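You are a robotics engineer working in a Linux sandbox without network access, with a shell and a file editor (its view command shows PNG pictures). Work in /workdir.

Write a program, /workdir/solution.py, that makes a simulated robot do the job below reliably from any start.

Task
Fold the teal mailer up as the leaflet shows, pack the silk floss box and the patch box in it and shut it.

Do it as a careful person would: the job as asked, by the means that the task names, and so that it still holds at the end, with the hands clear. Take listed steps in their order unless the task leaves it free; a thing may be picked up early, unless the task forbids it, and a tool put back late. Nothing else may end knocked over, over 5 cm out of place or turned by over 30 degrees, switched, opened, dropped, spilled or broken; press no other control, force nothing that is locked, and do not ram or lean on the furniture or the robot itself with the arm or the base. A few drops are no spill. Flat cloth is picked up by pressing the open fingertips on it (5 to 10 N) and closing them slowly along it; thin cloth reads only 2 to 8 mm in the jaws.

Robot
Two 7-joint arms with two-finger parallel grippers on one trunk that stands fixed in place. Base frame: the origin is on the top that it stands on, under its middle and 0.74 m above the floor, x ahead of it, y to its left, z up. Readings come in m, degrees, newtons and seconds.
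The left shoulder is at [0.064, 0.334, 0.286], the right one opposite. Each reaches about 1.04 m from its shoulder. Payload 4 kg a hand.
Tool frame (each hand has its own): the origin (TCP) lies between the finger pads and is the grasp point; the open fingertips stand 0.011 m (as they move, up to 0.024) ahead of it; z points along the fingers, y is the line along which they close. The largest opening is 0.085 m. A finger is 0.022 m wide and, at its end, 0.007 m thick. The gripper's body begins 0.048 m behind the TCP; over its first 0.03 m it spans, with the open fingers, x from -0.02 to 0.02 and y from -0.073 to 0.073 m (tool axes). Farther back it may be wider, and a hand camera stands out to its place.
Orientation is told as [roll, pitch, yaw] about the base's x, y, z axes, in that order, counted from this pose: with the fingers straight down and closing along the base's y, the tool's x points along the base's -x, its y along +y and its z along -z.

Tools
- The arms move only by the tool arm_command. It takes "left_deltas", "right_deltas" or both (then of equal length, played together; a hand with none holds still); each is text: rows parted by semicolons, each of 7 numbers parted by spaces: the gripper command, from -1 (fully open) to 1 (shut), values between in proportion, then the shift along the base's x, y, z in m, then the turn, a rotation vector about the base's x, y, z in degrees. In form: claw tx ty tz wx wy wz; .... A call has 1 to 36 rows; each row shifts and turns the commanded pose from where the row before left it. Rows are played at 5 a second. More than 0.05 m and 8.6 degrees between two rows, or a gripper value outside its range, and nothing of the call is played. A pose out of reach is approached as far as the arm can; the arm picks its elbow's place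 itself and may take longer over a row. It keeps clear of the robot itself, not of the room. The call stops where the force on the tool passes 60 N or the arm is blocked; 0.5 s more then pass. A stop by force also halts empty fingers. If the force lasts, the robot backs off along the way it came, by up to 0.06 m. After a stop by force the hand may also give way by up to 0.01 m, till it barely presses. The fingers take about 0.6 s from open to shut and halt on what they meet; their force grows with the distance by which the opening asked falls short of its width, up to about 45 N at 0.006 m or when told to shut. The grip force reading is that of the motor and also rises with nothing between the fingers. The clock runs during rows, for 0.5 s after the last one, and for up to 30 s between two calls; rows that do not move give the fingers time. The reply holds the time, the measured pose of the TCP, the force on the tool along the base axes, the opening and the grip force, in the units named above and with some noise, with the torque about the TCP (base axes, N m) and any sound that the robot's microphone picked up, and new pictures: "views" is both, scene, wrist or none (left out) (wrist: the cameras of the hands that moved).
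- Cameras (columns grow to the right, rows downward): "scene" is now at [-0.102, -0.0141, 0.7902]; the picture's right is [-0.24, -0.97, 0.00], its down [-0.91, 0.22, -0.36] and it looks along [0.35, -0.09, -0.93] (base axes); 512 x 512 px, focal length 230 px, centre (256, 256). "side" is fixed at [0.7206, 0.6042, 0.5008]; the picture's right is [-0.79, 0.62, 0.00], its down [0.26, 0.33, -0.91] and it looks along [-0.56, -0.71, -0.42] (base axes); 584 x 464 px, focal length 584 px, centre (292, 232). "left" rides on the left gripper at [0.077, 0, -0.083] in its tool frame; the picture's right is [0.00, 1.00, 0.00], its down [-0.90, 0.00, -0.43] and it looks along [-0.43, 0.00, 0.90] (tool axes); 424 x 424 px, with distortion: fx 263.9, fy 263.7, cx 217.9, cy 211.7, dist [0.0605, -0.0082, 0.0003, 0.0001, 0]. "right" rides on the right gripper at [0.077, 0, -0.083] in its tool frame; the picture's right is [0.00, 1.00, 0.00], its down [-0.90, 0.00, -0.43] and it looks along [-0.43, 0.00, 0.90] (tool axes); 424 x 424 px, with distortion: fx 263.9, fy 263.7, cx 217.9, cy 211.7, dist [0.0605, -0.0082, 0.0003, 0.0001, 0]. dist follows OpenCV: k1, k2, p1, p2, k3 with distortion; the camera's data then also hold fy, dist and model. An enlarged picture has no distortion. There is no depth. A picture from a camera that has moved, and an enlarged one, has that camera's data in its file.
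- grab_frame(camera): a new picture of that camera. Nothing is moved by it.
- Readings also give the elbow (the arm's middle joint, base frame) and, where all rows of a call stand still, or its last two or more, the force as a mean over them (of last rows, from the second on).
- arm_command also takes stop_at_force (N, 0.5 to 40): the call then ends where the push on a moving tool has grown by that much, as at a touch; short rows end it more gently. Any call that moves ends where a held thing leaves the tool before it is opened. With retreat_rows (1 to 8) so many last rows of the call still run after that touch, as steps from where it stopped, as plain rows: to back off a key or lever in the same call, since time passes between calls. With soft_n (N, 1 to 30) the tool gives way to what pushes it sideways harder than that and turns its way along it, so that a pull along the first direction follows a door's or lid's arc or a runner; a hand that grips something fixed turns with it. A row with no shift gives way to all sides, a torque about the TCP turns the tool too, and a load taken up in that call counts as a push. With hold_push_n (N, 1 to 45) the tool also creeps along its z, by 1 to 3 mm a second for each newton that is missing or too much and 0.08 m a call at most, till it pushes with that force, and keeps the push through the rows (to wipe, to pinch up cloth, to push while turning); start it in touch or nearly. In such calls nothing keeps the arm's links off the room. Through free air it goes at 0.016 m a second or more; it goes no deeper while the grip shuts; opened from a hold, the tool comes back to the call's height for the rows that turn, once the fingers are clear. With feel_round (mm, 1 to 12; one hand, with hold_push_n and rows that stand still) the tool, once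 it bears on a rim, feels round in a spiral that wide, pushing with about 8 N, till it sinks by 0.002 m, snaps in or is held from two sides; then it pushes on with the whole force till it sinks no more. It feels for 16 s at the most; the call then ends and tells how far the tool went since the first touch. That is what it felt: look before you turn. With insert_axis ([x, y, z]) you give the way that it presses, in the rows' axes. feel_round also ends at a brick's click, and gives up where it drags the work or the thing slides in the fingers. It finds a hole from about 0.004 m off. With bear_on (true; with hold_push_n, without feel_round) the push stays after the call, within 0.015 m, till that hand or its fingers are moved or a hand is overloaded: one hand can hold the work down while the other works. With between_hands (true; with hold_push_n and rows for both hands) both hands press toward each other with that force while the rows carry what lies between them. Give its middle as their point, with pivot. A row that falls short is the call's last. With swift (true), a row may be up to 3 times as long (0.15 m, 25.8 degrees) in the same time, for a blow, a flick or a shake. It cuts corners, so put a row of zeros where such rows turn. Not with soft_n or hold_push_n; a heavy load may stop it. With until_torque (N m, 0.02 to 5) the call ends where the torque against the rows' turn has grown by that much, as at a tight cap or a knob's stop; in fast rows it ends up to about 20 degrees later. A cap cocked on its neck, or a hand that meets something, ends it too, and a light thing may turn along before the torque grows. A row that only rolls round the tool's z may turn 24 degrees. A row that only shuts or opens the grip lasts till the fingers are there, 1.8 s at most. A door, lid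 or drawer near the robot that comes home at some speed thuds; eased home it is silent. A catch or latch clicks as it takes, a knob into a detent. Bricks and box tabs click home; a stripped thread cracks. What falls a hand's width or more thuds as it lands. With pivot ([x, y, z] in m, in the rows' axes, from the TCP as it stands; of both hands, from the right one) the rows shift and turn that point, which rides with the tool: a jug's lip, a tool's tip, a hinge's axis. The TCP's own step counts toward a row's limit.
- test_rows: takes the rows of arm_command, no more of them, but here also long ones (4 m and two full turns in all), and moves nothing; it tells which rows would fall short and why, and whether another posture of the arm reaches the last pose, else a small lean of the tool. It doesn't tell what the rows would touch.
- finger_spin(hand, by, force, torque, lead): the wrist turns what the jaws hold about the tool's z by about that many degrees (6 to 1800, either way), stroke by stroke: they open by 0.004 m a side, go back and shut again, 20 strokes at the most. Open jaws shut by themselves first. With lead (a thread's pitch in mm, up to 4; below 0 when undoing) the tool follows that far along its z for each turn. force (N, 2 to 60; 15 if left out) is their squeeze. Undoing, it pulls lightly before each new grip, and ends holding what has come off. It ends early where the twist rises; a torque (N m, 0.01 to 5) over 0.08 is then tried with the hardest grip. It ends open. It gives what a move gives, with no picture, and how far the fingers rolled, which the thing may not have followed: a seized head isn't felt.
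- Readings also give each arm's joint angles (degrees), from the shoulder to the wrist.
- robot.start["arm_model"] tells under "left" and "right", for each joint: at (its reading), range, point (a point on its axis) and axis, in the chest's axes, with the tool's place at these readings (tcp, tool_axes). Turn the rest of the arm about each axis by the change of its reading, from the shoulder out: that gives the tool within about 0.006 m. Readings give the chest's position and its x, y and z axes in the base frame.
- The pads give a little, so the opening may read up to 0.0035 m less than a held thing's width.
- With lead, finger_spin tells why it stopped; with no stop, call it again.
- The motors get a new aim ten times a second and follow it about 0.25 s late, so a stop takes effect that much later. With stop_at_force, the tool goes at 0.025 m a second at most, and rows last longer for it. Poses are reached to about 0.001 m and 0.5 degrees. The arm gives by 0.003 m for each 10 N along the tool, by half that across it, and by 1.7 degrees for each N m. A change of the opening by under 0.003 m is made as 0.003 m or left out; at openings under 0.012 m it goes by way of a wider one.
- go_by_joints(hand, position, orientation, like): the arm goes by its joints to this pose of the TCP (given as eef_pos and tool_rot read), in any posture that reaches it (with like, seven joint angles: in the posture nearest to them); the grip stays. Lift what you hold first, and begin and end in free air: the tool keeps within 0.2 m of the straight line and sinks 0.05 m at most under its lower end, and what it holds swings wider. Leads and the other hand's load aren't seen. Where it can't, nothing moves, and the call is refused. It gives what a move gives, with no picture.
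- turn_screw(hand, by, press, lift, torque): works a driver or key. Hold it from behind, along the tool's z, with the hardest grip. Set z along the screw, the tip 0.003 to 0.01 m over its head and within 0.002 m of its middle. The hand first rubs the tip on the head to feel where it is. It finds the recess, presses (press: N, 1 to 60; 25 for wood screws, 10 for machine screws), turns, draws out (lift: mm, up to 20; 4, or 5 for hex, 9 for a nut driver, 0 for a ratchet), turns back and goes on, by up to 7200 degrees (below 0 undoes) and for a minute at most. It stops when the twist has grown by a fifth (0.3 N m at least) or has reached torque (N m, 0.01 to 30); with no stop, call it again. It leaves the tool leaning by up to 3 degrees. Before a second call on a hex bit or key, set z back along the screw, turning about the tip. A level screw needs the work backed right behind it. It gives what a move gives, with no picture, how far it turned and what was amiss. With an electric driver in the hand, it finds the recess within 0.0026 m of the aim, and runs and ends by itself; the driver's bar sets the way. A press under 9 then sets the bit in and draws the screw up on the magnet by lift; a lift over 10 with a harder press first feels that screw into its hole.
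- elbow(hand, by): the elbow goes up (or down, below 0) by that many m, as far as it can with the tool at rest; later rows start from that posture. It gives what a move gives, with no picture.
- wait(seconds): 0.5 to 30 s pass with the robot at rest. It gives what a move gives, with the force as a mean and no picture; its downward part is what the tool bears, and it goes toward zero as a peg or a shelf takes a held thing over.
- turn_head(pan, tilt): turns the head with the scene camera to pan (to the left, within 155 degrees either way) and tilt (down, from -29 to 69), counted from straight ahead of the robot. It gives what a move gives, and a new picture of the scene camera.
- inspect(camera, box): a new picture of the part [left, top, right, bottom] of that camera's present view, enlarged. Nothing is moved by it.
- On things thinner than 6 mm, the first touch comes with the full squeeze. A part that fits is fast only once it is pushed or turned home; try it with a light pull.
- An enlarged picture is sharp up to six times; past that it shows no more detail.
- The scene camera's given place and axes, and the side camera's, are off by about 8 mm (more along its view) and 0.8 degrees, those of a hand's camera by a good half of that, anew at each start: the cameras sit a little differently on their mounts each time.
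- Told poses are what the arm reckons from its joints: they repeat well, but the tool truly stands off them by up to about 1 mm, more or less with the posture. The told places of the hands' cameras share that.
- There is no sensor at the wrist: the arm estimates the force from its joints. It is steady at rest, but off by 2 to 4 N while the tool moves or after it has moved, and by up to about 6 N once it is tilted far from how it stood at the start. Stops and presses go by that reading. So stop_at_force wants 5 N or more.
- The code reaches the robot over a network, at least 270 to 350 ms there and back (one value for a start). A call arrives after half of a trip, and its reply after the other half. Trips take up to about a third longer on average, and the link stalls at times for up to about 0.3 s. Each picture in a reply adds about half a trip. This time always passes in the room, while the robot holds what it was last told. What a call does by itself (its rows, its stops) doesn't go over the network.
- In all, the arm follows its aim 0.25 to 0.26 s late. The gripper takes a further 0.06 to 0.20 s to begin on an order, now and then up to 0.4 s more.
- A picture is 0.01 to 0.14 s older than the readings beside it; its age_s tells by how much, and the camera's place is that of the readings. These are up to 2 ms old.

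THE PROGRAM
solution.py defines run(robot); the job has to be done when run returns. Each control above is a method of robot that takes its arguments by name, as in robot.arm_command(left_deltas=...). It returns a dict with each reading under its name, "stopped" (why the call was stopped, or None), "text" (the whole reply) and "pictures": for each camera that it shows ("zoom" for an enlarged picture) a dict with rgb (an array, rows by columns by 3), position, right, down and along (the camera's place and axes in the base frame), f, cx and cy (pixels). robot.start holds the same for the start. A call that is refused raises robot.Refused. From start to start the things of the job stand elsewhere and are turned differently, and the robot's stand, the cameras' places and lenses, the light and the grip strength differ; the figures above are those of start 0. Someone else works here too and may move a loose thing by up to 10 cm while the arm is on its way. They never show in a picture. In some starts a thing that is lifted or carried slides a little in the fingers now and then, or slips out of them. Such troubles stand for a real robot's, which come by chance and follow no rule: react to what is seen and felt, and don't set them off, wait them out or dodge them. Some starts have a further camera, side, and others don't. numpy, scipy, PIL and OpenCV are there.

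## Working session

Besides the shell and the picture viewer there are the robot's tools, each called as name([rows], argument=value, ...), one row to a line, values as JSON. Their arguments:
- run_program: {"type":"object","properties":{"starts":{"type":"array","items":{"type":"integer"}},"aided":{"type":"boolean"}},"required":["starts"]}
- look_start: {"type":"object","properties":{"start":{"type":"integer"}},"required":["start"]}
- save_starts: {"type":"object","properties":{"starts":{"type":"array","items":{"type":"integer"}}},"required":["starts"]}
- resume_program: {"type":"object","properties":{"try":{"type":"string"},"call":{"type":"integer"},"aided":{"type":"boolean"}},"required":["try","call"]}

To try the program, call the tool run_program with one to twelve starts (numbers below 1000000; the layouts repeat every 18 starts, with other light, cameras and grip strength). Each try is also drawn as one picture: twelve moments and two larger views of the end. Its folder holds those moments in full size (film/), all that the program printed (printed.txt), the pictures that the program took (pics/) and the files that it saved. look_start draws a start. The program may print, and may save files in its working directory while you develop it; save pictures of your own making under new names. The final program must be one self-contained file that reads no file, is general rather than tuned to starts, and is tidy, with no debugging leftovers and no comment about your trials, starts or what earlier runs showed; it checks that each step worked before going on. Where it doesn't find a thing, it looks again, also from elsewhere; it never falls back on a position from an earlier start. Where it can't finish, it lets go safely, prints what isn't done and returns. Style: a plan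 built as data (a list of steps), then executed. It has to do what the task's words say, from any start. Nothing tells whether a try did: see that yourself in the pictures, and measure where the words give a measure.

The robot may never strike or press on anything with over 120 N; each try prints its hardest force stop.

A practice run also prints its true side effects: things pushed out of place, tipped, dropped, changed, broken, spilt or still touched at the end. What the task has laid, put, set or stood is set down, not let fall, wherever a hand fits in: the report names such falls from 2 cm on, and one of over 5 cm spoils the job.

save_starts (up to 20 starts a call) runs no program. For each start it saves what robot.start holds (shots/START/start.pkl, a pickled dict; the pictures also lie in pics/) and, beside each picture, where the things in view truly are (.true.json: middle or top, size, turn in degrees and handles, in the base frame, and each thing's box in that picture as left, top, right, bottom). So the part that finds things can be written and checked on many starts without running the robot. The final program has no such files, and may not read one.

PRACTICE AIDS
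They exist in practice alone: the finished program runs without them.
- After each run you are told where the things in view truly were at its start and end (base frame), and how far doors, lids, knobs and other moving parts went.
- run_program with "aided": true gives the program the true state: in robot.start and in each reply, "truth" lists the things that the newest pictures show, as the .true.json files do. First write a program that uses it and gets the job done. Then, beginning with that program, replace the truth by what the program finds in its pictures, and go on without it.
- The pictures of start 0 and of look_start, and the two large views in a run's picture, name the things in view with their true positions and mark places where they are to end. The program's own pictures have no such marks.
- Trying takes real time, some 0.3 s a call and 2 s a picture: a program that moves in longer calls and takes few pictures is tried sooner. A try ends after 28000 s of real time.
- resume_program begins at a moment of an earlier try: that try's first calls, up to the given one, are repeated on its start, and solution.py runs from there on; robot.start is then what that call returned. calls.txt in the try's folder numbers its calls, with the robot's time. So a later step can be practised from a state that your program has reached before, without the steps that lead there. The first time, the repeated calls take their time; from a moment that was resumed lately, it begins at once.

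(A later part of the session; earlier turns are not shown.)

run_program(starts=[112,113,114,115,116,117,130,131,132,133,134,135], aided=true)

```text
start 112: the program ran to its end; ended at 1457 s after 563 calls; force stops 0; side effects: none; picture: runs/103_start112/film.png
truly, at the start (base frame, m): teal mailer middle [0.166, -0.089, 0.002], turned 97.0 degrees; silk floss box middle [0.177, -0.412, 0.008], turned -105.0 degrees; teal mailer inside top [0.162, -0.09, 0.003], turned 97.0 degrees; patch box middle [0.168, 0.343, 0.008], turned -126.0 degrees; teal mailer front wall middle [0.241, -0.08, 0.002], turned to 0.0 degrees (shut 90.0, open 0.0); teal mailer right front ear middle [0.227, 0.02, 0.002], turned to -0.0 degrees (shut 90.0, open 0.0); teal mailer left front ear middle [0.252, -0.179, 0.002], turned to -0.0 degrees (shut 90.0, open 0.0); teal mailer right outer wall middle [0.152, 0.022, 0.002], turned to -0.0 degrees (shut 90.0, open 0.0); teal mailer right wall top middle [0.148, 0.054, 0.002], turned to -0.0 degrees (shut 90.0, open 0.0); teal mailer right inner wall middle [0.144, 0.084, 0.002], turned to -0.0 degrees (shut 90.0, open 0.0); teal mailer left outer wall middle [0.18, -0.2, 0.002], turned to -0.0 degrees (shut 90.0, open 0.0); teal mailer left wall top middle [0.184, -0.232, 0.002], turned to -0.0 degrees (shut 90.0, open 0.0); teal mailer right back ear middle [0.08, 0.001, 0.002], turned to 0.0 degrees (shut 90.0, open 0.0); teal mailer back wall middle [0.09, -0.099, 0.002], turned to -0.0 degrees (shut 90.0, open 0.0); teal mailer left inner wall middle [0.188, -0.263, 0.002], turned to -0.0 degrees (shut 90.0, open 0.0); teal mailer left back ear middle [0.105, -0.198, 0.002], turned to 0.0 degrees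 (shut 90.0, open 0.0)
truly, at the end (base frame, m): teal mailer middle [0.19, 0.059, 0.002], turned 61.0 degrees; silk floss box middle [0.189, 0.057, 0.011], turned -119.0 degrees; teal mailer inside top [0.187, 0.061, 0.003], turned 61.0 degrees; patch box middle [0.189, 0.059, 0.027], turned 62.0 degrees; teal mailer right wall top middle [0.229, 0.13, 0.058], turned to 94.3 degrees (shut 90.0, open 0.0); teal mailer right lid wing middle [0.222, 0.12, 0.036], turned to 101.0 degrees (shut 90.0, open 0.0); teal mailer right outer wall middle [0.23, 0.133, 0.03], turned to 89.5 degrees (shut 90.0, open 0.0); teal mailer right inner wall middle [0.227, 0.126, 0.03], turned to 85.0 degrees (shut 90.0, open 0.0); teal mailer right front ear middle [0.253, 0.117, 0.029], turned to 89.4 degrees (shut 90.0, open 0.0); teal mailer right back ear middle [0.205, 0.142, 0.028], turned to 89.4 degrees (shut 90.0, open 0.0); teal mailer lid middle [0.19, 0.059, 0.056], turned to 91.5 degrees (shut 90.0, open 0.0); teal mailer front wall middle [0.232, 0.036, 0.03], turned to 89.1 degrees (shut 90.0, open 0.0); teal mailer tuck flap middle [0.23, 0.038, 0.029], turned to 88.0 degrees (shut 90.0, open 0.0); teal mailer back wall middle [0.149, 0.082, 0.03], turned to 91.3 degrees (shut 90.0, open 0.0); teal mailer left wall top middle [0.152, -0.011, 0.058], turned to 94.4 degrees (shut 90.0, open 0.0); teal mailer left front ear middle [0.176, -0.024, 0.029], turned to 89.4 degrees (shut 90.0, open 0.0)
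truly, parts that move: teal mailer front wall turns from 90 (shut) to 0 (open) degrees: 0 at the start, 0 to 150.8 on the way, 89.1 at the end; teal mailer right front ear turns from 90 (shut) to 0 (open) degrees: -0 at the start, -45.1 to 172 on the way, 89.4 at the end; teal mailer left front ear turns from 90 (shut) to 0 (open) degrees: -0 at the start, -45.1 to 163.8 on the way, 89.4 at the end; teal mailer right outer wall turns from 90 (shut) to 0 (open) degrees: -0 at the start, -0.1 to 90.8 on the way, 89.5 at the end; teal mailer right wall top turns from 90 (shut) to 0 (open) degrees: -0 at the start, -0 to 95.3 on the way, 94.3 at the end; teal mailer right inner wall turns from 90 (shut) to 0 (open) degrees: -0 at the start, -0 to 107.6 on the way, 85 at the end; teal mailer left outer wall turns from 90 (shut) to 0 (open) degrees: -0 at the start, -7 to 90.5 on the way, 89.5 at the end; teal mailer left wall top turns from 90 (shut) to 0 (open) degrees: -0 at the start, -1 to 94.8 on the way, 94.4 at the end

start 113: the program ran to its end; ended at 1511 s after 576 calls; force stops 0; side effects: none; picture: runs/103_start113/film.png
truly, at the start (base frame, m): teal mailer middle [0.117, 0.184, 0.002], turned 10.0 degrees; silk floss box middle [0.107, 0.622, 0.008], turned 160.0 degrees; teal mailer inside top [0.116, 0.188, 0.003], turned 10.0 degrees; patch box middle [0.063, -0.111, 0.008], turned 91.0 degrees; mailer leaflet middle [0.489, 0.185, 0.133], turned -88.0 degrees; teal mailer right front ear middle [0.229, 0.127, 0.002], turned to -0.0 degrees (shut 90.0, open 0.0); teal mailer right inner wall middle [0.289, 0.213, 0.002], turned to -0.0 degrees (shut 90.0, open 0.0); teal mailer right wall top middle [0.259, 0.208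, 0.002], turned to -0.0 degrees (shut 90.0, open 0.0); teal mailer right outer wall middle [0.228, 0.203, 0.002], turned to -0.0 degrees (shut 90.0, open 0.0); ribbon reel middle [0.59, 0.221, 0.531], turned -90.0 degrees; teal mailer front wall middle [0.13, 0.109, 0.002], turned to 0.0 degrees (shut 90.0, open 0.0); teal mailer right back ear middle [0.204, 0.274, 0.002], turned to 0.0 degrees (shut 90.0, open 0.0); teal mailer tuck flap middle [0.08, 0.402, 0.002], turned to -0.0 degrees (shut 90.0, open 0.0); carded pouch middle [0.531, -0.282, 0.026], turned -87.0 degrees; carded pouch middle [0.531, -0.281, 0.009], turned -91.0 degrees
truly, at the end (base frame, m): silk floss box middle [0.193, -0.061, 0.011], turned 117.0 degrees; teal mailer inside top [0.189, -0.065, 0.003], turned 116.0 degrees; patch box middle [0.191, -0.064, 0.027], turned 116.0 degrees; teal mailer left wall top middle [0.227, -0.136, 0.058], turned to 94.6 degrees (shut 90.0, open 0.0); teal mailer left lid wing middle [0.22, -0.125, 0.036], turned to 100.9 degrees (shut 90.0, open 0.0); teal mailer left outer wall middle [0.228, -0.139, 0.03], turned to 89.5 degrees (shut 90.0, open 0.0); teal mailer left inner wall middle [0.225, -0.132, 0.03], turned to 84.7 degrees (shut 90.0, open 0.0); teal mailer left front ear middle [0.251, -0.124, 0.029], turned to 89.4 degrees (shut 90.0, open 0.0); teal mailer lid middle [0.192, -0.063, 0.056], turned to 91.5 degrees (shut 90.0, open 0.0); teal mailer left back ear middle [0.203, -0.147, 0.028], turned to 89.4 degrees (shut 90.0, open 0.0); mailer leaflet middle [0.489, 0.185, 0.133], turned -88.0 degrees; teal mailer front wall middle [0.235, -0.043, 0.03], turned to 89.1 degrees (shut 90.0, open 0.0); teal mailer tuck flap middle [0.233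, -0.044, 0.029], turned to 88.0 degrees (shut 90.0, open 0.0); teal mailer back wall middle [0.15, -0.083, 0.03], turned to 91.3 degrees (shut 90.0, open 0.0); teal mailer right wall top middle [0.157, 0.009, 0.058], turned to 94.5 degrees (shut 90.0, open 0.0); teal mailer right front ear middle [0.182, 0.021, 0.029], turned to 89.4 degrees (shut 90.0, open 0.0)
truly, parts that move: teal mailer right front ear turns from 90 (shut) to 0 (open) degrees: -0 at the start, -41.4 to 162.2 on the way, 89.4 at the end; teal mailer right inner wall turns from 90 (shut) to 0 (open) degrees: -0 at the start, -0 to 108.9 on the way, 84.8 at the end; teal mailer right wall top turns from 90 (shut) to 0 (open) degrees: -0 at the start, -0 to 94.9 on the way, 94.5 at the end; teal mailer right outer wall turns from 90 (shut) to 0 (open) degrees: -0 at the start, -7.6 to 90.5 on the way, 89.5 at the end; teal mailer front wall turns from 90 (shut) to 0 (open) degrees: 0 at the start, 0 to 149.9 on the way, 89.1 at the end; teal mailer right back ear turns from 90 (shut) to 0 (open) degrees: 0 at the start, -22.7 to 162.3 on the way, 89.4 at the end; teal mailer tuck flap turns from 90 (shut) to 0 (open) degrees: -0 at the start, -0.1 to 114 on the way, 88 at the end; teal mailer left front ear turns from 90 (shut) to 0 (open) degrees: -0 at the start, -41.4 to 172 on the way, 89.4 at the end

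start 114: the program ran to its end; ended at 1549 s after 589 calls; force stops 0; side effects: none; picture: runs/103_start114/film.png
truly, at the start (base frame, m): teal mailer middle [0.176, 0.178, 0.002], turned 133.0 degrees; silk floss box middle [0.122, -0.128, 0.008], turned -51.0 degrees; teal mailer inside top [0.173, 0.175, 0.003], turned 133.0 degrees; patch box middle [0.21, 0.39, 0.008], turned -179.0 degrees; teal mailer left inner wall middle [0.294, 0.049, 0.002], turned to -0.0 degrees (shut 90.0, open 0.0); teal mailer left wall top middle [0.273, 0.072, 0.002], turned to -0.0 degrees (shut 90.0, open 0.0); teal mailer left outer wall middle [0.251, 0.095, 0.002], turned to -0.0 degrees (shut 90.0, open 0.0); teal mailer left front ear middle [0.298, 0.154, 0.002], turned to -0.0 degrees (shut 90.0, open 0.0); teal mailer left back ear middle [0.189, 0.054, 0.002], turned to 0.0 degrees (shut 90.0, open 0.0); teal mailer left lid wing middle [0.127, 0.008, 0.002], turned to 0.0 degrees (shut 90.0, open 0.0); teal mailer front wall middle [0.231, 0.229, 0.002], turned to 0.0 degrees (shut 90.0, open 0.0); teal mailer back wall middle [0.12, 0.127, 0.002], turned to -0.0 degrees (shut 90.0, open 0.0); teal mailer lid middle [0.065, 0.076, 0.002], turned to -0.0 degrees (shut 90.0, open 0.0)
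truly, at the end (base frame, m): teal mailer middle [0.192, 0.062, 0.002], turned 64.0 degrees; silk floss box middle [0.193, 0.064, 0.011], turned 62.0 degrees; teal mailer inside top [0.188, 0.064, 0.003], turned 64.0 degrees; patch box middle [0.19, 0.061, 0.027], turned -117.0 degrees; teal mailer right wall top middle [0.227, 0.134, 0.058], turned to 94.3 degrees (shut 90.0, open 0.0); teal mailer right lid wing middle [0.221, 0.124, 0.036], turned to 101.0 degrees (shut 90.0, open 0.0); teal mailer right outer wall middle [0.229, 0.137, 0.03], turned to 89.5 degrees (shut 90.0, open 0.0); teal mailer right inner wall middle [0.226, 0.131, 0.03], turned to 84.9 degrees (shut 90.0, open 0.0); teal mailer right front ear middle [0.252, 0.122, 0.029], turned to 89.4 degrees (shut 90.0, open 0.0); teal mailer lid middle [0.191, 0.062, 0.056], turned to 91.5 degrees (shut 90.0, open 0.0); teal mailer right back ear middle [0.204, 0.146, 0.028], turned to 89.4 degrees (shut 90.0, open 0.0); teal mailer front wall middle [0.235, 0.041, 0.03], turned to 89.1 degrees (shut 90.0, open 0.0); teal mailer tuck flap middle [0.232, 0.042, 0.029], turned to 88.0 degrees (shut 90.0, open 0.0); teal mailer back wall middle [0.15, 0.083, 0.03], turned to 91.3 degrees (shut 90.0, open 0.0); teal mailer left wall top middle [0.156, -0.01, 0.058], turned to 94.2 degrees (shut 90.0, open 0.0); teal mailer left front ear middle [0.18, -0.022, 0.029], turned to 89.4 degrees (shut 90.0, open 0.0)
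truly, parts that move: teal mailer left inner wall turns from 90 (shut) to 0 (open) degrees: -0 at the start, -0 to 109.8 on the way, 85.1 at the end; teal mailer left wall top turns from 90 (shut) to 0 (open) degrees: -0 at the start, -0.9 to 94.7 on the way, 94.2 at the end; teal mailer left outer wall turns from 90 (shut) to 0 (open) degrees: -0 at the start, -5.1 to 90.5 on the way, 89.5 at the end; teal mailer left front ear turns from 90 (shut) to 0 (open) degrees: -0 at the start, -43.1 to 169.3 on the way, 89.4 at the end; teal mailer left back ear turns from 90 (shut) to 0 (open) degrees: 0 at the start, -21.8 to 162.2 on the way, 89.4 at the end; teal mailer left lid wing turns from 90 (shut) to 0 (open) degrees: 0 at the start, 0 to 172 on the way, 100.9 at the end; teal mailer front wall turns from 90 (shut) to 0 (open) degrees: 0 at the start, 0 to 150.3 on the way, 89.1 at the end; teal mailer back wall turns from 90 (shut) to 0 (open) degrees: -0 at the start, -0.2 to 145.6 on the way, 91.3 at the end

start 115: the program ran to its end; ended at 1653 s after 614 calls; force stops 0; side effects: none; picture: runs/103_start115/film.png
truly, at the start (base frame, m): teal mailer middle [0.111, -0.161, 0.002], turned 72.0 degrees; silk floss box middle [0.073, 0.225, 0.008], turned 5.0 degrees; teal mailer inside top [0.107, -0.159, 0.003], turned 72.0 degrees; patch box middle [0.114, -0.582, 0.008], turned -88.0 degrees; teal mailer right front ear middle [0.213, -0.088, 0.002], turned to -0.0 degrees (shut 90.0, open 0.0); mailer leaflet middle [0.507, -0.281, 0.133], turned -88.0 degrees; teal mailer right inner wall middle [0.164, 0.006, 0.002], turned to -0.0 degrees (shut 90.0, open 0.0); teal mailer right wall top middle [0.155, -0.024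, 0.002], turned to -0.0 degrees (shut 90.0, open 0.0); teal mailer right outer wall middle [0.145, -0.054, 0.002], turned to -0.0 degrees (shut 90.0, open 0.0); teal mailer front wall middle [0.183, -0.184, 0.002], turned to 0.0 degrees (shut 90.0, open 0.0); ribbon reel middle [0.59, -0.002, 0.531], turned -85.0 degrees; bead pot middle [0.573, 0.19, 0.031], turned -83.0 degrees; teal mailer right back ear middle [0.071, -0.042, 0.002], turned to 0.0 degrees (shut 90.0, open 0.0); ribbon reel middle [0.59, -0.179, 0.531], turned -90.0 degrees; teal mailer left front ear middle [0.151, -0.279, 0.002], turned to -0.0 degrees (shut 90.0, open 0.0); ribbon reel middle [0.59, 0.179, 0.531], turned -91.0 degrees
truly, at the end (base frame, m): teal mailer middle [0.19, -0.06, 0.002], turned 121.0 degrees; silk floss box middle [0.19, -0.058, 0.011], turned 119.0 degrees; teal mailer inside top [0.186, -0.062, 0.003], turned 121.0 degrees; patch box middle [0.189, -0.061, 0.027], turned 121.0 degrees; teal mailer left wall top middle [0.231, -0.129, 0.058], turned to 94.7 degrees (shut 90.0, open 0.0); teal mailer left lid wing middle [0.224, -0.119, 0.036], turned to 101.0 degrees (shut 90.0, open 0.0); teal mailer left outer wall middle [0.233, -0.131, 0.03], turned to 89.5 degrees (shut 90.0, open 0.0); teal mailer left inner wall middle [0.229, -0.125, 0.03], turned to 84.6 degrees (shut 90.0, open 0.0); teal mailer left front ear middle [0.255, -0.114, 0.029], turned to 89.4 degrees (shut 90.0, open 0.0); teal mailer left back ear middle [0.208, -0.142, 0.028], turned to 89.4 degrees (shut 90.0, open 0.0); teal mailer lid middle [0.19, -0.06, 0.056], turned to 91.5 degrees (shut 90.0, open 0.0); teal mailer back wall middle [0.15, -0.084, 0.03], turned to 91.3 degrees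 (shut 90.0, open 0.0); teal mailer front wall middle [0.231, -0.035, 0.03], turned to 89.1 degrees (shut 90.0, open 0.0); teal mailer tuck flap middle [0.228, -0.037, 0.029], turned to 88.0 degrees (shut 90.0, open 0.0); teal mailer right wall top middle [0.148, 0.009, 0.058], turned to 94.5 degrees (shut 90.0, open 0.0); mailer leaflet middle [0.507, -0.281, 0.133], turned -88.0 degrees
truly, parts that move: teal mailer right front ear turns from 90 (shut) to 0 (open) degrees: -0 at the start, -24.8 to 162.4 on the way, 89.4 at the end; teal mailer right inner wall turns from 90 (shut) to 0 (open) degrees: -0 at the start, -0 to 109.5 on the way, 84.8 at the end; teal mailer right wall top turns from 90 (shut) to 0 (open) degrees: -0 at the start, -0 to 94.8 on the way, 94.5 at the end; teal mailer right outer wall turns from 90 (shut) to 0 (open) degrees: -0 at the start, -3.8 to 90.7 on the way, 89.5 at the end; teal mailer front wall turns from 90 (shut) to 0 (open) degrees: 0 at the start, -0.1 to 147 on the way, 89.1 at the end; teal mailer right back ear turns from 90 (shut) to 0 (open) degrees: 0 at the start, -21.8 to 163.7 on the way, 89.4 at the end; teal mailer left front ear turns from 90 (shut) to 0 (open) degrees: -0 at the start, -24.8 to 159.8 on the way, 89.4 at the end; teal mailer back wall turns from 90 (shut) to 0 (open) degrees: -0 at the start, -0.1 to 145.6 on the way, 91.3 at the end

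start 116: the program ran to its end; ended at 1615 s after 600 calls; force stops 0; side effects: none; picture: runs/103_start116/film.png
truly, at the start (base frame, m): teal mailer middle [0.138, 0.092, 0.002], turned -77.0 degrees; silk floss box middle [0.177, 0.37, 0.008], turned -110.0 degrees; teal mailer inside top [0.142, 0.093, 0.003], turned -77.0 degrees; patch box middle [0.093, -0.195, 0.008], turned -135.0 degrees; mailer leaflet middle [0.47, 0.185, 0.133], turned -76.0 degrees; teal mailer right lid wing middle [0.305, 0.034, 0.002], turned to 0.0 degrees (shut 90.0, open 0.0); teal mailer tuck flap middle [0.354, 0.14, 0.002], turned to -0.0 degrees (shut 90.0, open 0.0); ribbon reel middle [0.59, 0.479, 0.531], turned -91.0 degrees; teal mailer lid middle [0.285, 0.124, 0.002], turned to -0.0 degrees (shut 90.0, open 0.0); teal mailer right back ear middle [0.232, 0.01, 0.002], turned to 0.0 degrees (shut 90.0, open 0.0); teal mailer back wall middle [0.212, 0.108, 0.002], turned to -0.0 degrees (shut 90.0, open 0.0); teal mailer left lid wing middle [0.265, 0.215, 0.002], turned to 0.0 degrees (shut 90.0, open 0.0); ribbon reel middle [0.59, 0.298, 0.531], turned -85.0 degrees; teal mailer right outer wall middle [0.162, -0.018, 0.002], turned to -0.0 degrees (shut 90.0, open 0.0); teal mailer right wall top middle [0.169, -0.049, 0.002], turned to -0.0 degrees (shut 90.0, open 0.0); ribbon reel middle [0.59, 0.682, 0.531], turned -86.0 degrees
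truly, at the end (base frame, m): teal mailer middle [0.193, 0.058, 0.002], turned 63.0 degrees; silk floss box middle [0.193, 0.056, 0.011], turned -119.0 degrees; teal mailer inside top [0.19, 0.06, 0.003], turned 63.0 degrees; patch box middle [0.192, 0.06, 0.027], turned 63.0 degrees; teal mailer right wall top middle [0.23, 0.129, 0.058], turned to 94.5 degrees (shut 90.0, open 0.0); teal mailer right lid wing middle [0.223, 0.119, 0.036], turned to 101.1 degrees (shut 90.0, open 0.0); teal mailer right outer wall middle [0.231, 0.132, 0.03], turned to 89.5 degrees (shut 90.0, open 0.0); teal mailer right inner wall middle [0.228, 0.126, 0.03], turned to 84.8 degrees (shut 90.0, open 0.0); teal mailer right front ear middle [0.254, 0.117, 0.029], turned to 89.4 degrees (shut 90.0, open 0.0); teal mailer right back ear middle [0.206, 0.141, 0.028], turned to 89.4 degrees (shut 90.0, open 0.0); teal mailer lid middle [0.193, 0.058, 0.056], turned to 91.5 degrees (shut 90.0, open 0.0); mailer leaflet middle [0.47, 0.185, 0.133], turned -76.0 degrees; teal mailer front wall middle [0.236, 0.036, 0.03], turned to 89.3 degrees (shut 90.0, open 0.0); teal mailer tuck flap middle [0.233, 0.037, 0.029], turned to 88.0 degrees (shut 90.0, open 0.0); teal mailer back wall middle [0.151, 0.079, 0.03], turned to 91.2 degrees (shut 90.0, open 0.0); teal mailer left wall top middle [0.157, -0.014, 0.058], turned to 94.2 degrees (shut 90.0, open 0.0)
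truly, parts that move: teal mailer right lid wing turns from 90 (shut) to 0 (open) degrees: 0 at the start, 0 to 172 on the way, 101.1 at the end; teal mailer tuck flap turns from 90 (shut) to 0 (open) degrees: -0 at the start, -0 to 114.3 on the way, 88 at the end; teal mailer lid turns from 90 (shut) to 0 (open) degrees: -0 at the start, -73.6 to 91.5 on the way, 91.5 at the end; teal mailer right back ear turns from 90 (shut) to 0 (open) degrees: 0 at the start, -23.2 to 162.1 on the way, 89.4 at the end; teal mailer back wall turns from 90 (shut) to 0 (open) degrees: -0 at the start, -0.1 to 146.1 on the way, 91.2 at the end; teal mailer left lid wing turns from 90 (shut) to 0 (open) degrees: 0 at the start, 0 to 172 on the way, 100.9 at the end; teal mailer right outer wall turns from 90 (shut) to 0 (open) degrees: -0 at the start, -0.1 to 90.6 on the way, 89.5 at the end; teal mailer right wall top turns from 90 (shut) to 0 (open) degrees: -0 at the start, -0.1 to 95.1 on the way, 94.5 at the end

start 117: the program ran to its end; ended at 1649 s after 614 calls; force stops 0; side effects: none; picture: runs/103_start117/film.png
truly, at the start (base frame, m): teal mailer middle [0.107, 0.148, 0.002], turned -175.0 degrees; silk floss box middle [0.166, -0.272, 0.008], turned -117.0 degrees; teal mailer inside top [0.107, 0.144, 0.003], turned -175.0 degrees; patch box middle [0.184, 0.39, 0.008], turned -107.0 degrees; teal mailer left lid wing middle [0.211, 0.006, 0.002], turned to 0.0 degrees (shut 90.0, open 0.0); teal mailer left inner wall middle [0.281, 0.162, 0.002], turned to -0.0 degrees (shut 90.0, open 0.0); teal mailer left back ear middle [0.213, 0.082, 0.002], turned to 0.0 degrees (shut 90.0, open 0.0); teal mailer left wall top middle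 [0.25, 0.159, 0.002], turned to -0.0 degrees (shut 90.0, open 0.0); teal mailer left outer wall middle [0.219, 0.157, 0.002], turned to -0.0 degrees (shut 90.0, open 0.0); teal mailer lid middle [0.119, -0.002, 0.002], turned to -0.0 degrees (shut 90.0, open 0.0); teal mailer back wall middle [0.113, 0.072, 0.002], turned to -0.0 degrees (shut 90.0, open 0.0); teal mailer tuck flap middle [0.125, -0.072, 0.002], turned to -0.0 degrees (shut 90.0, open 0.0); teal mailer left front ear middle [0.201, 0.23, 0.002], turned to -0.0 degrees (shut 90.0, open 0.0)
truly, at the end (base frame, m): teal mailer middle [0.191, 0.063, 0.002], turned 64.0 degrees; silk floss box middle [0.191, 0.063, 0.011], turned -117.0 degrees; teal mailer inside top [0.187, 0.065, 0.003], turned 64.0 degrees; patch box middle [0.188, 0.064, 0.027], turned -116.0 degrees; teal mailer right wall top middle [0.226, 0.136, 0.058], turned to 94.5 degrees (shut 90.0, open 0.0); teal mailer right lid wing middle [0.219, 0.125, 0.036], turned to 101.1 degrees (shut 90.0, open 0.0); teal mailer right outer wall middle [0.227, 0.139, 0.03], turned to 89.5 degrees (shut 90.0, open 0.0); teal mailer right inner wall middle [0.224, 0.132, 0.03], turned to 84.8 degrees (shut 90.0, open 0.0); teal mailer right front ear middle [0.25, 0.124, 0.029], turned to 89.4 degrees (shut 90.0, open 0.0); teal mailer lid middle [0.19, 0.064, 0.057], turned to 91.5 degrees (shut 90.0, open 0.0); teal mailer right back ear middle [0.202, 0.147, 0.028], turned to 89.4 degrees (shut 90.0, open 0.0); teal mailer tuck flap middle [0.231, 0.044, 0.03], turned to 88.0 degrees (shut 90.0, open 0.0); teal mailer front wall middle [0.234, 0.043, 0.03], turned to 89.4 degrees (shut 90.0, open 0.0); teal mailer back wall middle [0.149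, 0.084, 0.03], turned to 91.0 degrees (shut 90.0, open 0.0); teal mailer left wall top middle [0.156, -0.009, 0.058], turned to 94.1 degrees (shut 90.0, open 0.0); teal mailer left front ear middle [0.181, -0.021, 0.029], turned to 89.4 degrees (shut 90.0, open 0.0)
truly, parts that move: teal mailer left lid wing turns from 90 (shut) to 0 (open) degrees: 0 at the start, 0 to 172 on the way, 101.1 at the end; teal mailer left inner wall turns from 90 (shut) to 0 (open) degrees: -0 at the start, -0 to 109.1 on the way, 85.1 at the end; teal mailer left back ear turns from 90 (shut) to 0 (open) degrees: 0 at the start, -27.8 to 165.4 on the way, 89.4 at the end; teal mailer left wall top turns from 90 (shut) to 0 (open) degrees: -0 at the start, -0 to 94.8 on the way, 94.1 at the end; teal mailer left outer wall turns from 90 (shut) to 0 (open) degrees: -0 at the start, -7.5 to 90.5 on the way, 89.5 at the end; teal mailer lid turns from 90 (shut) to 0 (open) degrees: -0 at the start, -72.3 to 91.5 on the way, 91.5 at the end; teal mailer back wall turns from 90 (shut) to 0 (open) degrees: -0 at the start, -0.1 to 148 on the way, 91 at the end; teal mailer tuck flap turns from 90 (shut) to 0 (open) degrees: -0 at the start, -0 to 114.6 on the way, 88 at the end

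start 130: the program ran to its end; ended at 1452 s after 564 calls; force stops 0; side effects: none; picture: runs/103_start130/film.png
truly, at the start (base frame, m): teal mailer middle [0.166, -0.089, 0.002], turned 97.0 degrees; silk floss box middle [0.177, -0.412, 0.008], turned -105.0 degrees; teal mailer inside top [0.162, -0.09, 0.003], turned 97.0 degrees; patch box middle [0.168, 0.343, 0.008], turned -126.0 degrees
truly, at the end (base frame, m): teal mailer middle [0.192, 0.06, 0.002], turned 61.0 degrees; silk floss box middle [0.191, 0.057, 0.011], turned -121.0 degrees; teal mailer inside top [0.189, 0.062, 0.003], turned 61.0 degrees; patch box middle [0.193, 0.062, 0.027], turned 60.0 degrees; teal mailer right wall top middle [0.231, 0.13, 0.058], turned to 94.5 degrees (shut 90.0, open 0.0); teal mailer right lid wing middle [0.224, 0.12, 0.036], turned to 101.1 degrees (shut 90.0, open 0.0); teal mailer right outer wall middle [0.232, 0.133, 0.03], turned to 89.5 degrees (shut 90.0, open 0.0); teal mailer right inner wall middle [0.229, 0.127, 0.03], turned to 84.8 degrees (shut 90.0, open 0.0); teal mailer right front ear middle [0.255, 0.117, 0.029], turned to 89.4 degrees (shut 90.0, open 0.0); teal mailer right back ear middle [0.208, 0.143, 0.028], turned to 89.4 degrees (shut 90.0, open 0.0); teal mailer lid middle [0.192, 0.06, 0.056], turned to 91.5 degrees (shut 90.0, open 0.0); teal mailer front wall middle [0.234, 0.037, 0.03], turned to 89.1 degrees (shut 90.0, open 0.0); teal mailer tuck flap middle [0.231, 0.038, 0.029], turned to 88.0 degrees (shut 90.0, open 0.0); teal mailer back wall middle [0.151, 0.083, 0.03], turned to 91.3 degrees (shut 90.0, open 0.0); teal mailer left wall top middle [0.153, -0.01, 0.058], turned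 to 94.6 degrees (shut 90.0, open 0.0); teal mailer left front ear middle [0.177, -0.023, 0.029], turned to 89.4 degrees (shut 90.0, open 0.0)
truly, parts that move: teal mailer right front ear turns from 90 (shut) to 0 (open) degrees: -0 at the start, -43.2 to 172 on the way, 89.4 at the end; teal mailer front wall turns from 90 (shut) to 0 (open) degrees: 0 at the start, 0 to 150.4 on the way, 89.1 at the end; teal mailer right outer wall turns from 90 (shut) to 0 (open) degrees: -0 at the start, -0.1 to 90.6 on the way, 89.5 at the end; teal mailer right wall top turns from 90 (shut) to 0 (open) degrees: -0 at the start, -0 to 95.2 on the way, 94.5 at the end; teal mailer right inner wall turns from 90 (shut) to 0 (open) degrees: -0 at the start, -0 to 108.5 on the way, 84.8 at the end; teal mailer left front ear turns from 90 (shut) to 0 (open) degrees: -0 at the start, -43.2 to 162.2 on the way, 89.4 at the end; teal mailer right back ear turns from 90 (shut) to 0 (open) degrees: 0 at the start, -23.4 to 162.6 on the way, 89.4 at the end; teal mailer back wall turns from 90 (shut) to 0 (open) degrees: -0 at the start, -0.1 to 146.2 on the way, 91.3 at the end

start 131: the program ran to its end; ended at 1632 s after 603 calls; force stops 0; side effects: none; picture: runs/103_start131/film.png
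truly, at the start (base frame, m): teal mailer middle [0.117, 0.184, 0.002], turned 10.0 degrees; silk floss box middle [0.107, 0.622, 0.008], turned 160.0 degrees; teal mailer inside top [0.116, 0.188, 0.003], turned 10.0 degrees; patch box middle [0.063, -0.111, 0.008], turned 91.0 degrees; mailer leaflet middle [0.489, 0.185, 0.133], turned -88.0 degrees; teal mailer right front ear middle [0.229, 0.127, 0.002], turned to -0.0 degrees (shut 90.0, open 0.0); teal mailer right inner wall middle [0.289, 0.213, 0.002], turned to -0.0 degrees (shut 90.0, open 0.0); teal mailer right wall top middle [0.259, 0.208, 0.002], turned to -0.0 degrees (shut 90.0, open 0.0); teal mailer right outer wall middle [0.228, 0.203, 0.002], turned to -0.0 degrees (shut 90.0, open 0.0); teal mailer front wall middle [0.13, 0.109, 0.002], turned to 0.0 degrees (shut 90.0, open 0.0); teal mailer tuck flap middle [0.08, 0.402, 0.002], turned to -0.0 degrees (shut 90.0, open 0.0); teal mailer right back ear middle [0.204, 0.274, 0.002], turned to 0.0 degrees (shut 90.0, open 0.0); carded pouch middle [0.531, -0.282, 0.026], turned -87.0 degrees
truly, at the end (base frame, m): teal mailer middle [0.189, -0.063, 0.002], turned 116.0 degrees; silk floss box middle [0.186, -0.059, 0.011], turned -62.0 degrees; teal mailer inside top [0.186, -0.064, 0.003], turned 116.0 degrees; patch box middle [0.187, -0.063, 0.027], turned 117.0 degrees; teal mailer left wall top middle [0.225, -0.134, 0.058], turned to 94.6 degrees (shut 90.0, open 0.0); teal mailer left lid wing middle [0.218, -0.124, 0.036], turned to 101.0 degrees (shut 90.0, open 0.0); teal mailer left outer wall middle [0.226, -0.137, 0.03], turned to 89.5 degrees (shut 90.0, open 0.0); teal mailer left inner wall middle [0.223, -0.131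, 0.03], turned to 84.7 degrees (shut 90.0, open 0.0); teal mailer left front ear middle [0.249, -0.122, 0.029], turned to 89.4 degrees (shut 90.0, open 0.0); teal mailer lid middle [0.189, -0.063, 0.056], turned to 91.5 degrees (shut 90.0, open 0.0); teal mailer left back ear middle [0.201, -0.146, 0.028], turned to 89.4 degrees (shut 90.0, open 0.0); mailer leaflet middle [0.489, 0.185, 0.133], turned -88.0 degrees; teal mailer front wall middle [0.232, -0.041, 0.03], turned to 89.2 degrees (shut 90.0, open 0.0); teal mailer tuck flap middle [0.229, -0.043, 0.029], turned to 88.0 degrees (shut 90.0, open 0.0); teal mailer back wall middle [0.147, -0.084, 0.03], turned to 91.2 degrees (shut 90.0, open 0.0); teal mailer right wall top middle [0.153, 0.009, 0.058], turned to 94.4 degrees (shut 90.0, open 0.0)
truly, parts that move: teal mailer right front ear turns from 90 (shut) to 0 (open) degrees: -0 at the start, -43.7 to 172 on the way, 89.4 at the end; teal mailer right inner wall turns from 90 (shut) to 0 (open) degrees: -0 at the start, -0 to 108.5 on the way, 84.9 at the end; teal mailer right wall top turns from 90 (shut) to 0 (open) degrees: -0 at the start, -0 to 94.8 on the way, 94.4 at the end; teal mailer right outer wall turns from 90 (shut) to 0 (open) degrees: -0 at the start, -5.2 to 90.5 on the way, 89.5 at the end; teal mailer front wall turns from 90 (shut) to 0 (open) degrees: 0 at the start, 0 to 150.5 on the way, 89.2 at the end; teal mailer tuck flap turns from 90 (shut) to 0 (open) degrees: -0 at the start, -0 to 113.9 on the way, 88 at the end; teal mailer right back ear turns from 90 (shut) to 0 (open) degrees: 0 at the start, -24.8 to 162.6 on the way, 89.4 at the end; teal mailer left front ear turns from 90 (shut) to 0 (open) degrees: -0 at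 the start, -43.7 to 171.9 on the way, 89.4 at the end

start 132: the program ran to its end; ended at 1708 s after 627 calls; force stops 0; side effects: none; picture: runs/103_start132/film.png
truly, at the start (base frame, m): teal mailer middle [0.176, 0.178, 0.002], turned 132.0 degrees; silk floss box middle [0.121, -0.128, 0.008], turned -51.0 degrees; teal mailer inside top [0.173, 0.175, 0.003], turned 132.0 degrees; patch box middle [0.21, 0.39, 0.008], turned -179.0 degrees; teal mailer left inner wall middle [0.294, 0.049, 0.002], turned to -0.0 degrees (shut 90.0, open 0.0); teal mailer left wall top middle [0.273, 0.072, 0.002], turned to -0.0 degrees (shut 90.0, open 0.0); teal mailer left front ear middle [0.298, 0.154, 0.002], turned to -0.0 degrees (shut 90.0, open 0.0); teal mailer left outer wall middle [0.251, 0.095, 0.002], turned to -0.0 degrees (shut 90.0, open 0.0); teal mailer left back ear middle [0.189, 0.054, 0.002], turned to 0.0 degrees (shut 90.0, open 0.0); teal mailer front wall middle [0.232, 0.229, 0.002], turned to 0.0 degrees (shut 90.0, open 0.0); teal mailer left lid wing middle [0.127, 0.008, 0.002], turned to 0.0 degrees (shut 90.0, open 0.0); teal mailer back wall middle [0.12, 0.127, 0.002], turned to -0.0 degrees (shut 90.0, open 0.0); teal mailer lid middle [0.065, 0.076, 0.002], turned to -0.0 degrees (shut 90.0, open 0.0); teal mailer right front ear middle [0.163, 0.302, 0.002], turned to -0.0 degrees (shut 90.0, open 0.0); teal mailer right outer wall middle [0.1, 0.261, 0.002], turned to -0.0 degrees (shut 90.0, open 0.0); teal mailer right back ear middle [0.053, 0.202, 0.002], turned to 0.0 degrees (shut 90.0, open 0.0)
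truly, at the end (base frame, m): teal mailer middle [0.194, 0.059, 0.002], turned 64.0 degrees; silk floss box middle [0.196, 0.061, 0.011], turned 63.0 degrees; teal mailer inside top [0.191, 0.06, 0.003], turned 64.0 degrees; patch box middle [0.195, 0.062, 0.027], turned -116.0 degrees; teal mailer right wall top middle [0.23, 0.131, 0.058], turned to 94.3 degrees (shut 90.0, open 0.0); teal mailer right lid wing middle [0.223, 0.12, 0.036], turned to 101.0 degrees (shut 90.0, open 0.0); teal mailer right outer wall middle [0.231, 0.134, 0.03], turned to 89.5 degrees (shut 90.0, open 0.0); teal mailer right inner wall middle [0.228, 0.127, 0.03], turned to 84.9 degrees (shut 90.0, open 0.0); teal mailer right front ear middle [0.254, 0.119, 0.029], turned to 89.4 degrees (shut 90.0, open 0.0); teal mailer right back ear middle [0.206, 0.142, 0.028], turned to 89.4 degrees (shut 90.0, open 0.0); teal mailer lid middle [0.194, 0.059, 0.056], turned to 91.5 degrees (shut 90.0, open 0.0); teal mailer front wall middle [0.237, 0.038, 0.03], turned to 89.2 degrees (shut 90.0, open 0.0); teal mailer tuck flap middle [0.235, 0.039, 0.029], turned to 88.0 degrees (shut 90.0, open 0.0); teal mailer back wall middle [0.152, 0.079, 0.03], turned to 91.2 degrees (shut 90.0, open 0.0); teal mailer left wall top middle [0.159, -0.013, 0.058], turned to 94.2 degrees (shut 90.0, open 0.0); teal mailer left front ear middle [0.184, -0.025, 0.029], turned to 89.4 degrees (shut 90.0, open 0.0)
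truly, parts that move: teal mailer left inner wall turns from 90 (shut) to 0 (open) degrees: -0 at the start, -0 to 109.5 on the way, 85 at the end; teal mailer left wall top turns from 90 (shut) to 0 (open) degrees: -0 at the start, -0.1 to 94.7 on the way, 94.2 at the end; teal mailer left front ear turns from 90 (shut) to 0 (open) degrees: -0 at the start, -43 to 164.6 on the way, 89.4 at the end; teal mailer left outer wall turns from 90 (shut) to 0 (open) degrees: -0 at the start, -7.3 to 90.5 on the way, 89.5 at the end; teal mailer left back ear turns from 90 (shut) to 0 (open) degrees: 0 at the start, -27.8 to 161.9 on the way, 89.4 at the end; teal mailer front wall turns from 90 (shut) to 0 (open) degrees: 0 at the start, 0 to 150.3 on the way, 89.2 at the end; teal mailer left lid wing turns from 90 (shut) to 0 (open) degrees: 0 at the start, 0 to 172 on the way, 101.1 at the end; teal mailer back wall turns from 90 (shut) to 0 (open) degrees: -0 at the start, -0.1 to 148 on the way, 91.2 at the end

start 133: the program ran to its end; ended at 1621 s after 600 calls; force stops 0; side effects: none; picture: runs/103_start133/film.png
truly, at the start (base frame, m): teal mailer middle [0.111, -0.161, 0.002], turned 72.0 degrees; silk floss box middle [0.073, 0.225, 0.008], turned 5.0 degrees; teal mailer inside top [0.107, -0.159, 0.003], turned 72.0 degrees; patch box middle [0.114, -0.582, 0.008], turned -88.0 degrees; teal mailer right front ear middle [0.213, -0.088, 0.002], turned to -0.0 degrees (shut 90.0, open 0.0); mailer leaflet middle [0.507, -0.281, 0.133], turned -88.0 degrees; teal mailer right inner wall middle [0.164, 0.006, 0.002], turned to -0.0 degrees (shut 90.0, open 0.0); teal mailer right wall top middle [0.155, -0.023, 0.002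], turned to -0.0 degrees (shut 90.0, open 0.0); teal mailer right outer wall middle [0.145, -0.054, 0.002], turned to -0.0 degrees (shut 90.0, open 0.0); teal mailer front wall middle [0.183, -0.184, 0.002], turned to 0.0 degrees (shut 90.0, open 0.0); ribbon reel middle [0.59, -0.002, 0.531], turned -85.0 degrees; bead pot middle [0.573, 0.19, 0.031], turned -83.0 degrees; teal mailer right back ear middle [0.071, -0.042, 0.002], turned to 0.0 degrees (shut 90.0, open 0.0); ribbon reel middle [0.59, 0.179, 0.531], turned -91.0 degrees; teal mailer left front ear middle [0.151, -0.279, 0.002], turned to -0.0 degrees (shut 90.0, open 0.0); teal mailer back wall middle [0.038, -0.137, 0.002], turned to -0.0 degrees (shut 90.0, open 0.0)
truly, at the end (base frame, m): teal mailer middle [0.188, -0.06, 0.002], turned 122.0 degrees; silk floss box middle [0.188, -0.061, 0.011], turned -61.0 degrees; teal mailer inside top [0.184, -0.062, 0.003], turned 122.0 degrees; patch box middle [0.188, -0.063, 0.027], turned 121.0 degrees; teal mailer left wall top middle [0.23, -0.128, 0.058], turned to 94.2 degrees (shut 90.0, open 0.0); teal mailer left lid wing middle [0.222, -0.119, 0.036], turned to 101.0 degrees (shut 90.0, open 0.0); teal mailer left outer wall middle [0.232, -0.131, 0.03], turned to 89.5 degrees (shut 90.0, open 0.0); teal mailer left inner wall middle [0.228, -0.125, 0.03], turned to 85.0 degrees (shut 90.0, open 0.0); teal mailer left front ear middle [0.253, -0.114, 0.029], turned to 89.4 degrees (shut 90.0, open 0.0); teal mailer left back ear middle [0.207, -0.142, 0.028], turned to 89.4 degrees (shut 90.0, open 0.0); teal mailer lid middle [0.187, -0.06, 0.056], turned to 91.5 degrees (shut 90.0, open 0.0); teal mailer back wall middle [0.148, -0.085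, 0.03], turned to 91.2 degrees (shut 90.0, open 0.0); teal mailer front wall middle [0.228, -0.035, 0.03], turned to 89.2 degrees (shut 90.0, open 0.0); teal mailer tuck flap middle [0.226, -0.036, 0.029], turned to 88.0 degrees (shut 90.0, open 0.0); teal mailer right wall top middle [0.145, 0.008, 0.058], turned to 94.4 degrees (shut 90.0, open 0.0); mailer leaflet middle [0.507, -0.281, 0.133], turned -88.0 degrees
truly, parts that move: teal mailer right front ear turns from 90 (shut) to 0 (open) degrees: -0 at the start, -27.8 to 164.6 on the way, 89.4 at the end; teal mailer right inner wall turns from 90 (shut) to 0 (open) degrees: -0 at the start, -0 to 109.1 on the way, 84.9 at the end; teal mailer right wall top turns from 90 (shut) to 0 (open) degrees: -0 at the start, -0 to 94.8 on the way, 94.4 at the end; teal mailer right outer wall turns from 90 (shut) to 0 (open) degrees: -0 at the start, -4.5 to 90.8 on the way, 89.5 at the end; teal mailer front wall turns from 90 (shut) to 0 (open) degrees: 0 at the start, -0.1 to 148.5 on the way, 89.2 at the end; teal mailer right back ear turns from 90 (shut) to 0 (open) degrees: 0 at the start, -27.8 to 163.4 on the way, 89.4 at the end; teal mailer left front ear turns from 90 (shut) to 0 (open) degrees: -0 at the start, -27.8 to 172 on the way, 89.4 at the end; teal mailer back wall turns from 90 (shut) to 0 (open) degrees: -0 at the start, -0 to 148 on the way, 91.2 at the end

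start 134: the program ran to its end; ended at 1615 s after 622 calls; force stops 0; side effects: none; picture: runs/103_start134/film.png
truly, at the start (base frame, m): teal mailer middle [0.138, 0.092, 0.002], turned -77.0 degrees; silk floss box middle [0.177, 0.37, 0.008], turned -110.0 degrees; teal mailer inside top [0.142, 0.093, 0.003], turned -77.0 degrees; patch box middle [0.093, -0.195, 0.008], turned -135.0 degrees; mailer leaflet middle [0.47, 0.184, 0.133], turned -76.0 degrees; teal mailer right lid wing middle [0.305, 0.034, 0.002], turned to 0.0 degrees (shut 90.0, open 0.0); ribbon reel middle [0.59, 0.479, 0.531], turned -91.0 degrees; teal mailer tuck flap middle [0.354, 0.14, 0.002], turned to -0.0 degrees (shut 90.0, open 0.0); teal mailer lid middle [0.285, 0.124, 0.002], turned to -0.0 degrees (shut 90.0, open 0.0); teal mailer right back ear middle [0.232, 0.01, 0.002], turned to 0.0 degrees (shut 90.0, open 0.0); teal mailer back wall middle [0.212, 0.108, 0.002], turned to -0.0 degrees (shut 90.0, open 0.0); bead pot middle [0.573, 0.49, 0.031], turned -83.0 degrees; ribbon reel middle [0.59, 0.298, 0.531], turned -85.0 degrees; teal mailer right outer wall middle [0.162, -0.018, 0.002], turned to -0.0 degrees (shut 90.0, open 0.0); teal mailer right wall top middle [0.169, -0.049, 0.002], turned to -0.0 degrees (shut 90.0, open 0.0); teal mailer right inner wall middle [0.176, -0.079, 0.002], turned to -0.0 degrees (shut 90.0, open 0.0)
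truly, at the end (base frame, m): teal mailer middle [0.193, 0.058, 0.002], turned 63.0 degrees; silk floss box middle [0.195, 0.059, 0.011], turned -118.0 degrees; teal mailer inside top [0.19, 0.06, 0.003], turned 63.0 degrees; patch box middle [0.194, 0.059, 0.027], turned 63.0 degrees; teal mailer right wall top middle [0.229, 0.129, 0.058], turned to 94.3 degrees (shut 90.0, open 0.0); teal mailer right lid wing middle [0.223, 0.119, 0.036], turned to 100.9 degrees (shut 90.0, open 0.0); teal mailer right outer wall middle [0.231, 0.132, 0.03], turned to 89.5 degrees (shut 90.0, open 0.0); teal mailer right inner wall middle [0.228, 0.126, 0.03], turned to 84.9 degrees (shut 90.0, open 0.0); teal mailer right front ear middle [0.254, 0.117, 0.029], turned to 89.4 degrees (shut 90.0, open 0.0); teal mailer right back ear middle [0.206, 0.141, 0.028], turned to 89.4 degrees (shut 90.0, open 0.0); teal mailer lid middle [0.193, 0.058, 0.056], turned to 91.5 degrees (shut 90.0, open 0.0); mailer leaflet middle [0.47, 0.184, 0.133], turned -76.0 degrees; teal mailer front wall middle [0.236, 0.036, 0.03], turned to 89.1 degrees (shut 90.0, open 0.0); teal mailer tuck flap middle [0.233, 0.038, 0.029], turned to 88.0 degrees (shut 90.0, open 0.0); teal mailer back wall middle [0.151, 0.079, 0.03], turned to 91.3 degrees (shut 90.0, open 0.0); teal mailer left wall top middle [0.157, -0.014, 0.058], turned to 94.3 degrees (shut 90.0, open 0.0)
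truly, parts that move: teal mailer right lid wing turns from 90 (shut) to 0 (open) degrees: 0 at the start, 0 to 172 on the way, 100.9 at the end; teal mailer tuck flap turns from 90 (shut) to 0 (open) degrees: -0 at the start, -0 to 114.9 on the way, 88 at the end; teal mailer lid turns from 90 (shut) to 0 (open) degrees: -0 at the start, -74.4 to 91.5 on the way, 91.5 at the end; teal mailer right back ear turns from 90 (shut) to 0 (open) degrees: 0 at the start, -23.1 to 162.6 on the way, 89.4 at the end; teal mailer back wall turns from 90 (shut) to 0 (open) degrees: -0 at the start, -0 to 146.1 on the way, 91.3 at the end; teal mailer right outer wall turns from 90 (shut) to 0 (open) degrees: -0 at the start, -0.1 to 90.9 on the way, 89.5 at the end; teal mailer right wall top turns from 90 (shut) to 0 (open) degrees: -0 at the start, -0.1 to 95.4 on the way, 94.3 at the end; teal mailer right inner wall turns from 90 (shut) to 0 (open) degrees: -0 at the start, -0 to 108.8 on the way, 84.9 at the end

start 135: the program ran to its end; ended at 1618 s after 616 calls; force stops 0; side effects: none; picture: runs/103_start135/film.png
truly, at the start (base frame, m): teal mailer middle [0.107, 0.148, 0.002], turned -175.0 degrees; silk floss box middle [0.166, -0.272, 0.008], turned -117.0 degrees; teal mailer inside top [0.107, 0.144, 0.003], turned -175.0 degrees; patch box middle [0.184, 0.39, 0.008], turned -107.0 degrees; teal mailer left lid wing middle [0.211, 0.006, 0.002], turned to 0.0 degrees (shut 90.0, open 0.0); teal mailer left inner wall middle [0.281, 0.162, 0.002], turned to -0.0 degrees (shut 90.0, open 0.0); teal mailer left back ear middle [0.213, 0.082, 0.002], turned to 0.0 degrees (shut 90.0, open 0.0); teal mailer left wall top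 middle [0.25, 0.16, 0.002], turned to -0.0 degrees (shut 90.0, open 0.0); teal mailer left outer wall middle [0.219, 0.157, 0.002], turned to -0.0 degrees (shut 90.0, open 0.0); teal mailer lid middle [0.119, -0.002, 0.002], turned to -0.0 degrees (shut 90.0, open 0.0); teal mailer tuck flap middle [0.125, -0.072, 0.002], turned to -0.0 degrees (shut 90.0, open 0.0); teal mailer back wall middle [0.113, 0.072, 0.002], turned to -0.0 degrees (shut 90.0, open 0.0); teal mailer left front ear middle [0.201, 0.23, 0.002], turned to -0.0 degrees (shut 90.0, open 0.0); teal mailer front wall middle [0.101, 0.223, 0.002], turned to 0.0 degrees (shut 90.0, open 0.0); teal mailer right lid wing middle [0.027, -0.009, 0.002], turned to 0.0 degrees (shut 90.0, open 0.0)
truly, at the end (base frame, m): teal mailer middle [0.193, 0.063, 0.002], turned 63.0 degrees; silk floss box middle [0.194, 0.061, 0.011], turned -119.0 degrees; teal mailer inside top [0.19, 0.065, 0.003], turned 63.0 degrees; patch box middle [0.192, 0.064, 0.027], turned -118.0 degrees; teal mailer right wall top middle [0.23, 0.135, 0.058], turned to 94.2 degrees (shut 90.0, open 0.0); teal mailer right lid wing middle [0.223, 0.125, 0.036], turned to 101.0 degrees (shut 90.0, open 0.0); teal mailer right outer wall middle [0.232, 0.138, 0.03], turned to 89.5 degrees (shut 90.0, open 0.0); teal mailer right inner wall middle [0.228, 0.131, 0.03], turned to 85.0 degrees (shut 90.0, open 0.0); teal mailer right front ear middle [0.254, 0.122, 0.029], turned to 89.4 degrees (shut 90.0, open 0.0); teal mailer lid middle [0.193, 0.064, 0.056], turned to 91.5 degrees (shut 90.0, open 0.0); teal mailer right back ear middle [0.207, 0.147, 0.028], turned to 89.4 degrees (shut 90.0, open 0.0); teal mailer front wall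 middle [0.236, 0.041, 0.03], turned to 89.1 degrees (shut 90.0, open 0.0); teal mailer tuck flap middle [0.233, 0.043, 0.029], turned to 88.0 degrees (shut 90.0, open 0.0); teal mailer back wall middle [0.152, 0.085, 0.03], turned to 91.3 degrees (shut 90.0, open 0.0); teal mailer left wall top middle [0.157, -0.008, 0.058], turned to 94.4 degrees (shut 90.0, open 0.0); teal mailer left front ear middle [0.181, -0.02, 0.029], turned to 89.4 degrees (shut 90.0, open 0.0)
truly, parts that move: teal mailer left lid wing turns from 90 (shut) to 0 (open) degrees: 0 at the start, 0 to 172 on the way, 101 at the end; teal mailer left inner wall turns from 90 (shut) to 0 (open) degrees: -0 at the start, -0 to 109.9 on the way, 84.9 at the end; teal mailer left back ear turns from 90 (shut) to 0 (open) degrees: 0 at the start, -24.4 to 165 on the way, 89.4 at the end; teal mailer left wall top turns from 90 (shut) to 0 (open) degrees: -0 at the start, -1 to 94.8 on the way, 94.4 at the end; teal mailer left outer wall turns from 90 (shut) to 0 (open) degrees: -0 at the start, -5.6 to 90.5 on the way, 89.5 at the end; teal mailer lid turns from 90 (shut) to 0 (open) degrees: -0 at the start, -72 to 91.5 on the way, 91.5 at the end; teal mailer tuck flap turns from 90 (shut) to 0 (open) degrees: -0 at the start, -0 to 114.3 on the way, 88 at the end; teal mailer back wall turns from 90 (shut) to 0 (open) degrees: -0 at the start, -0 to 146.6 on the way, 91.3 at the end
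```

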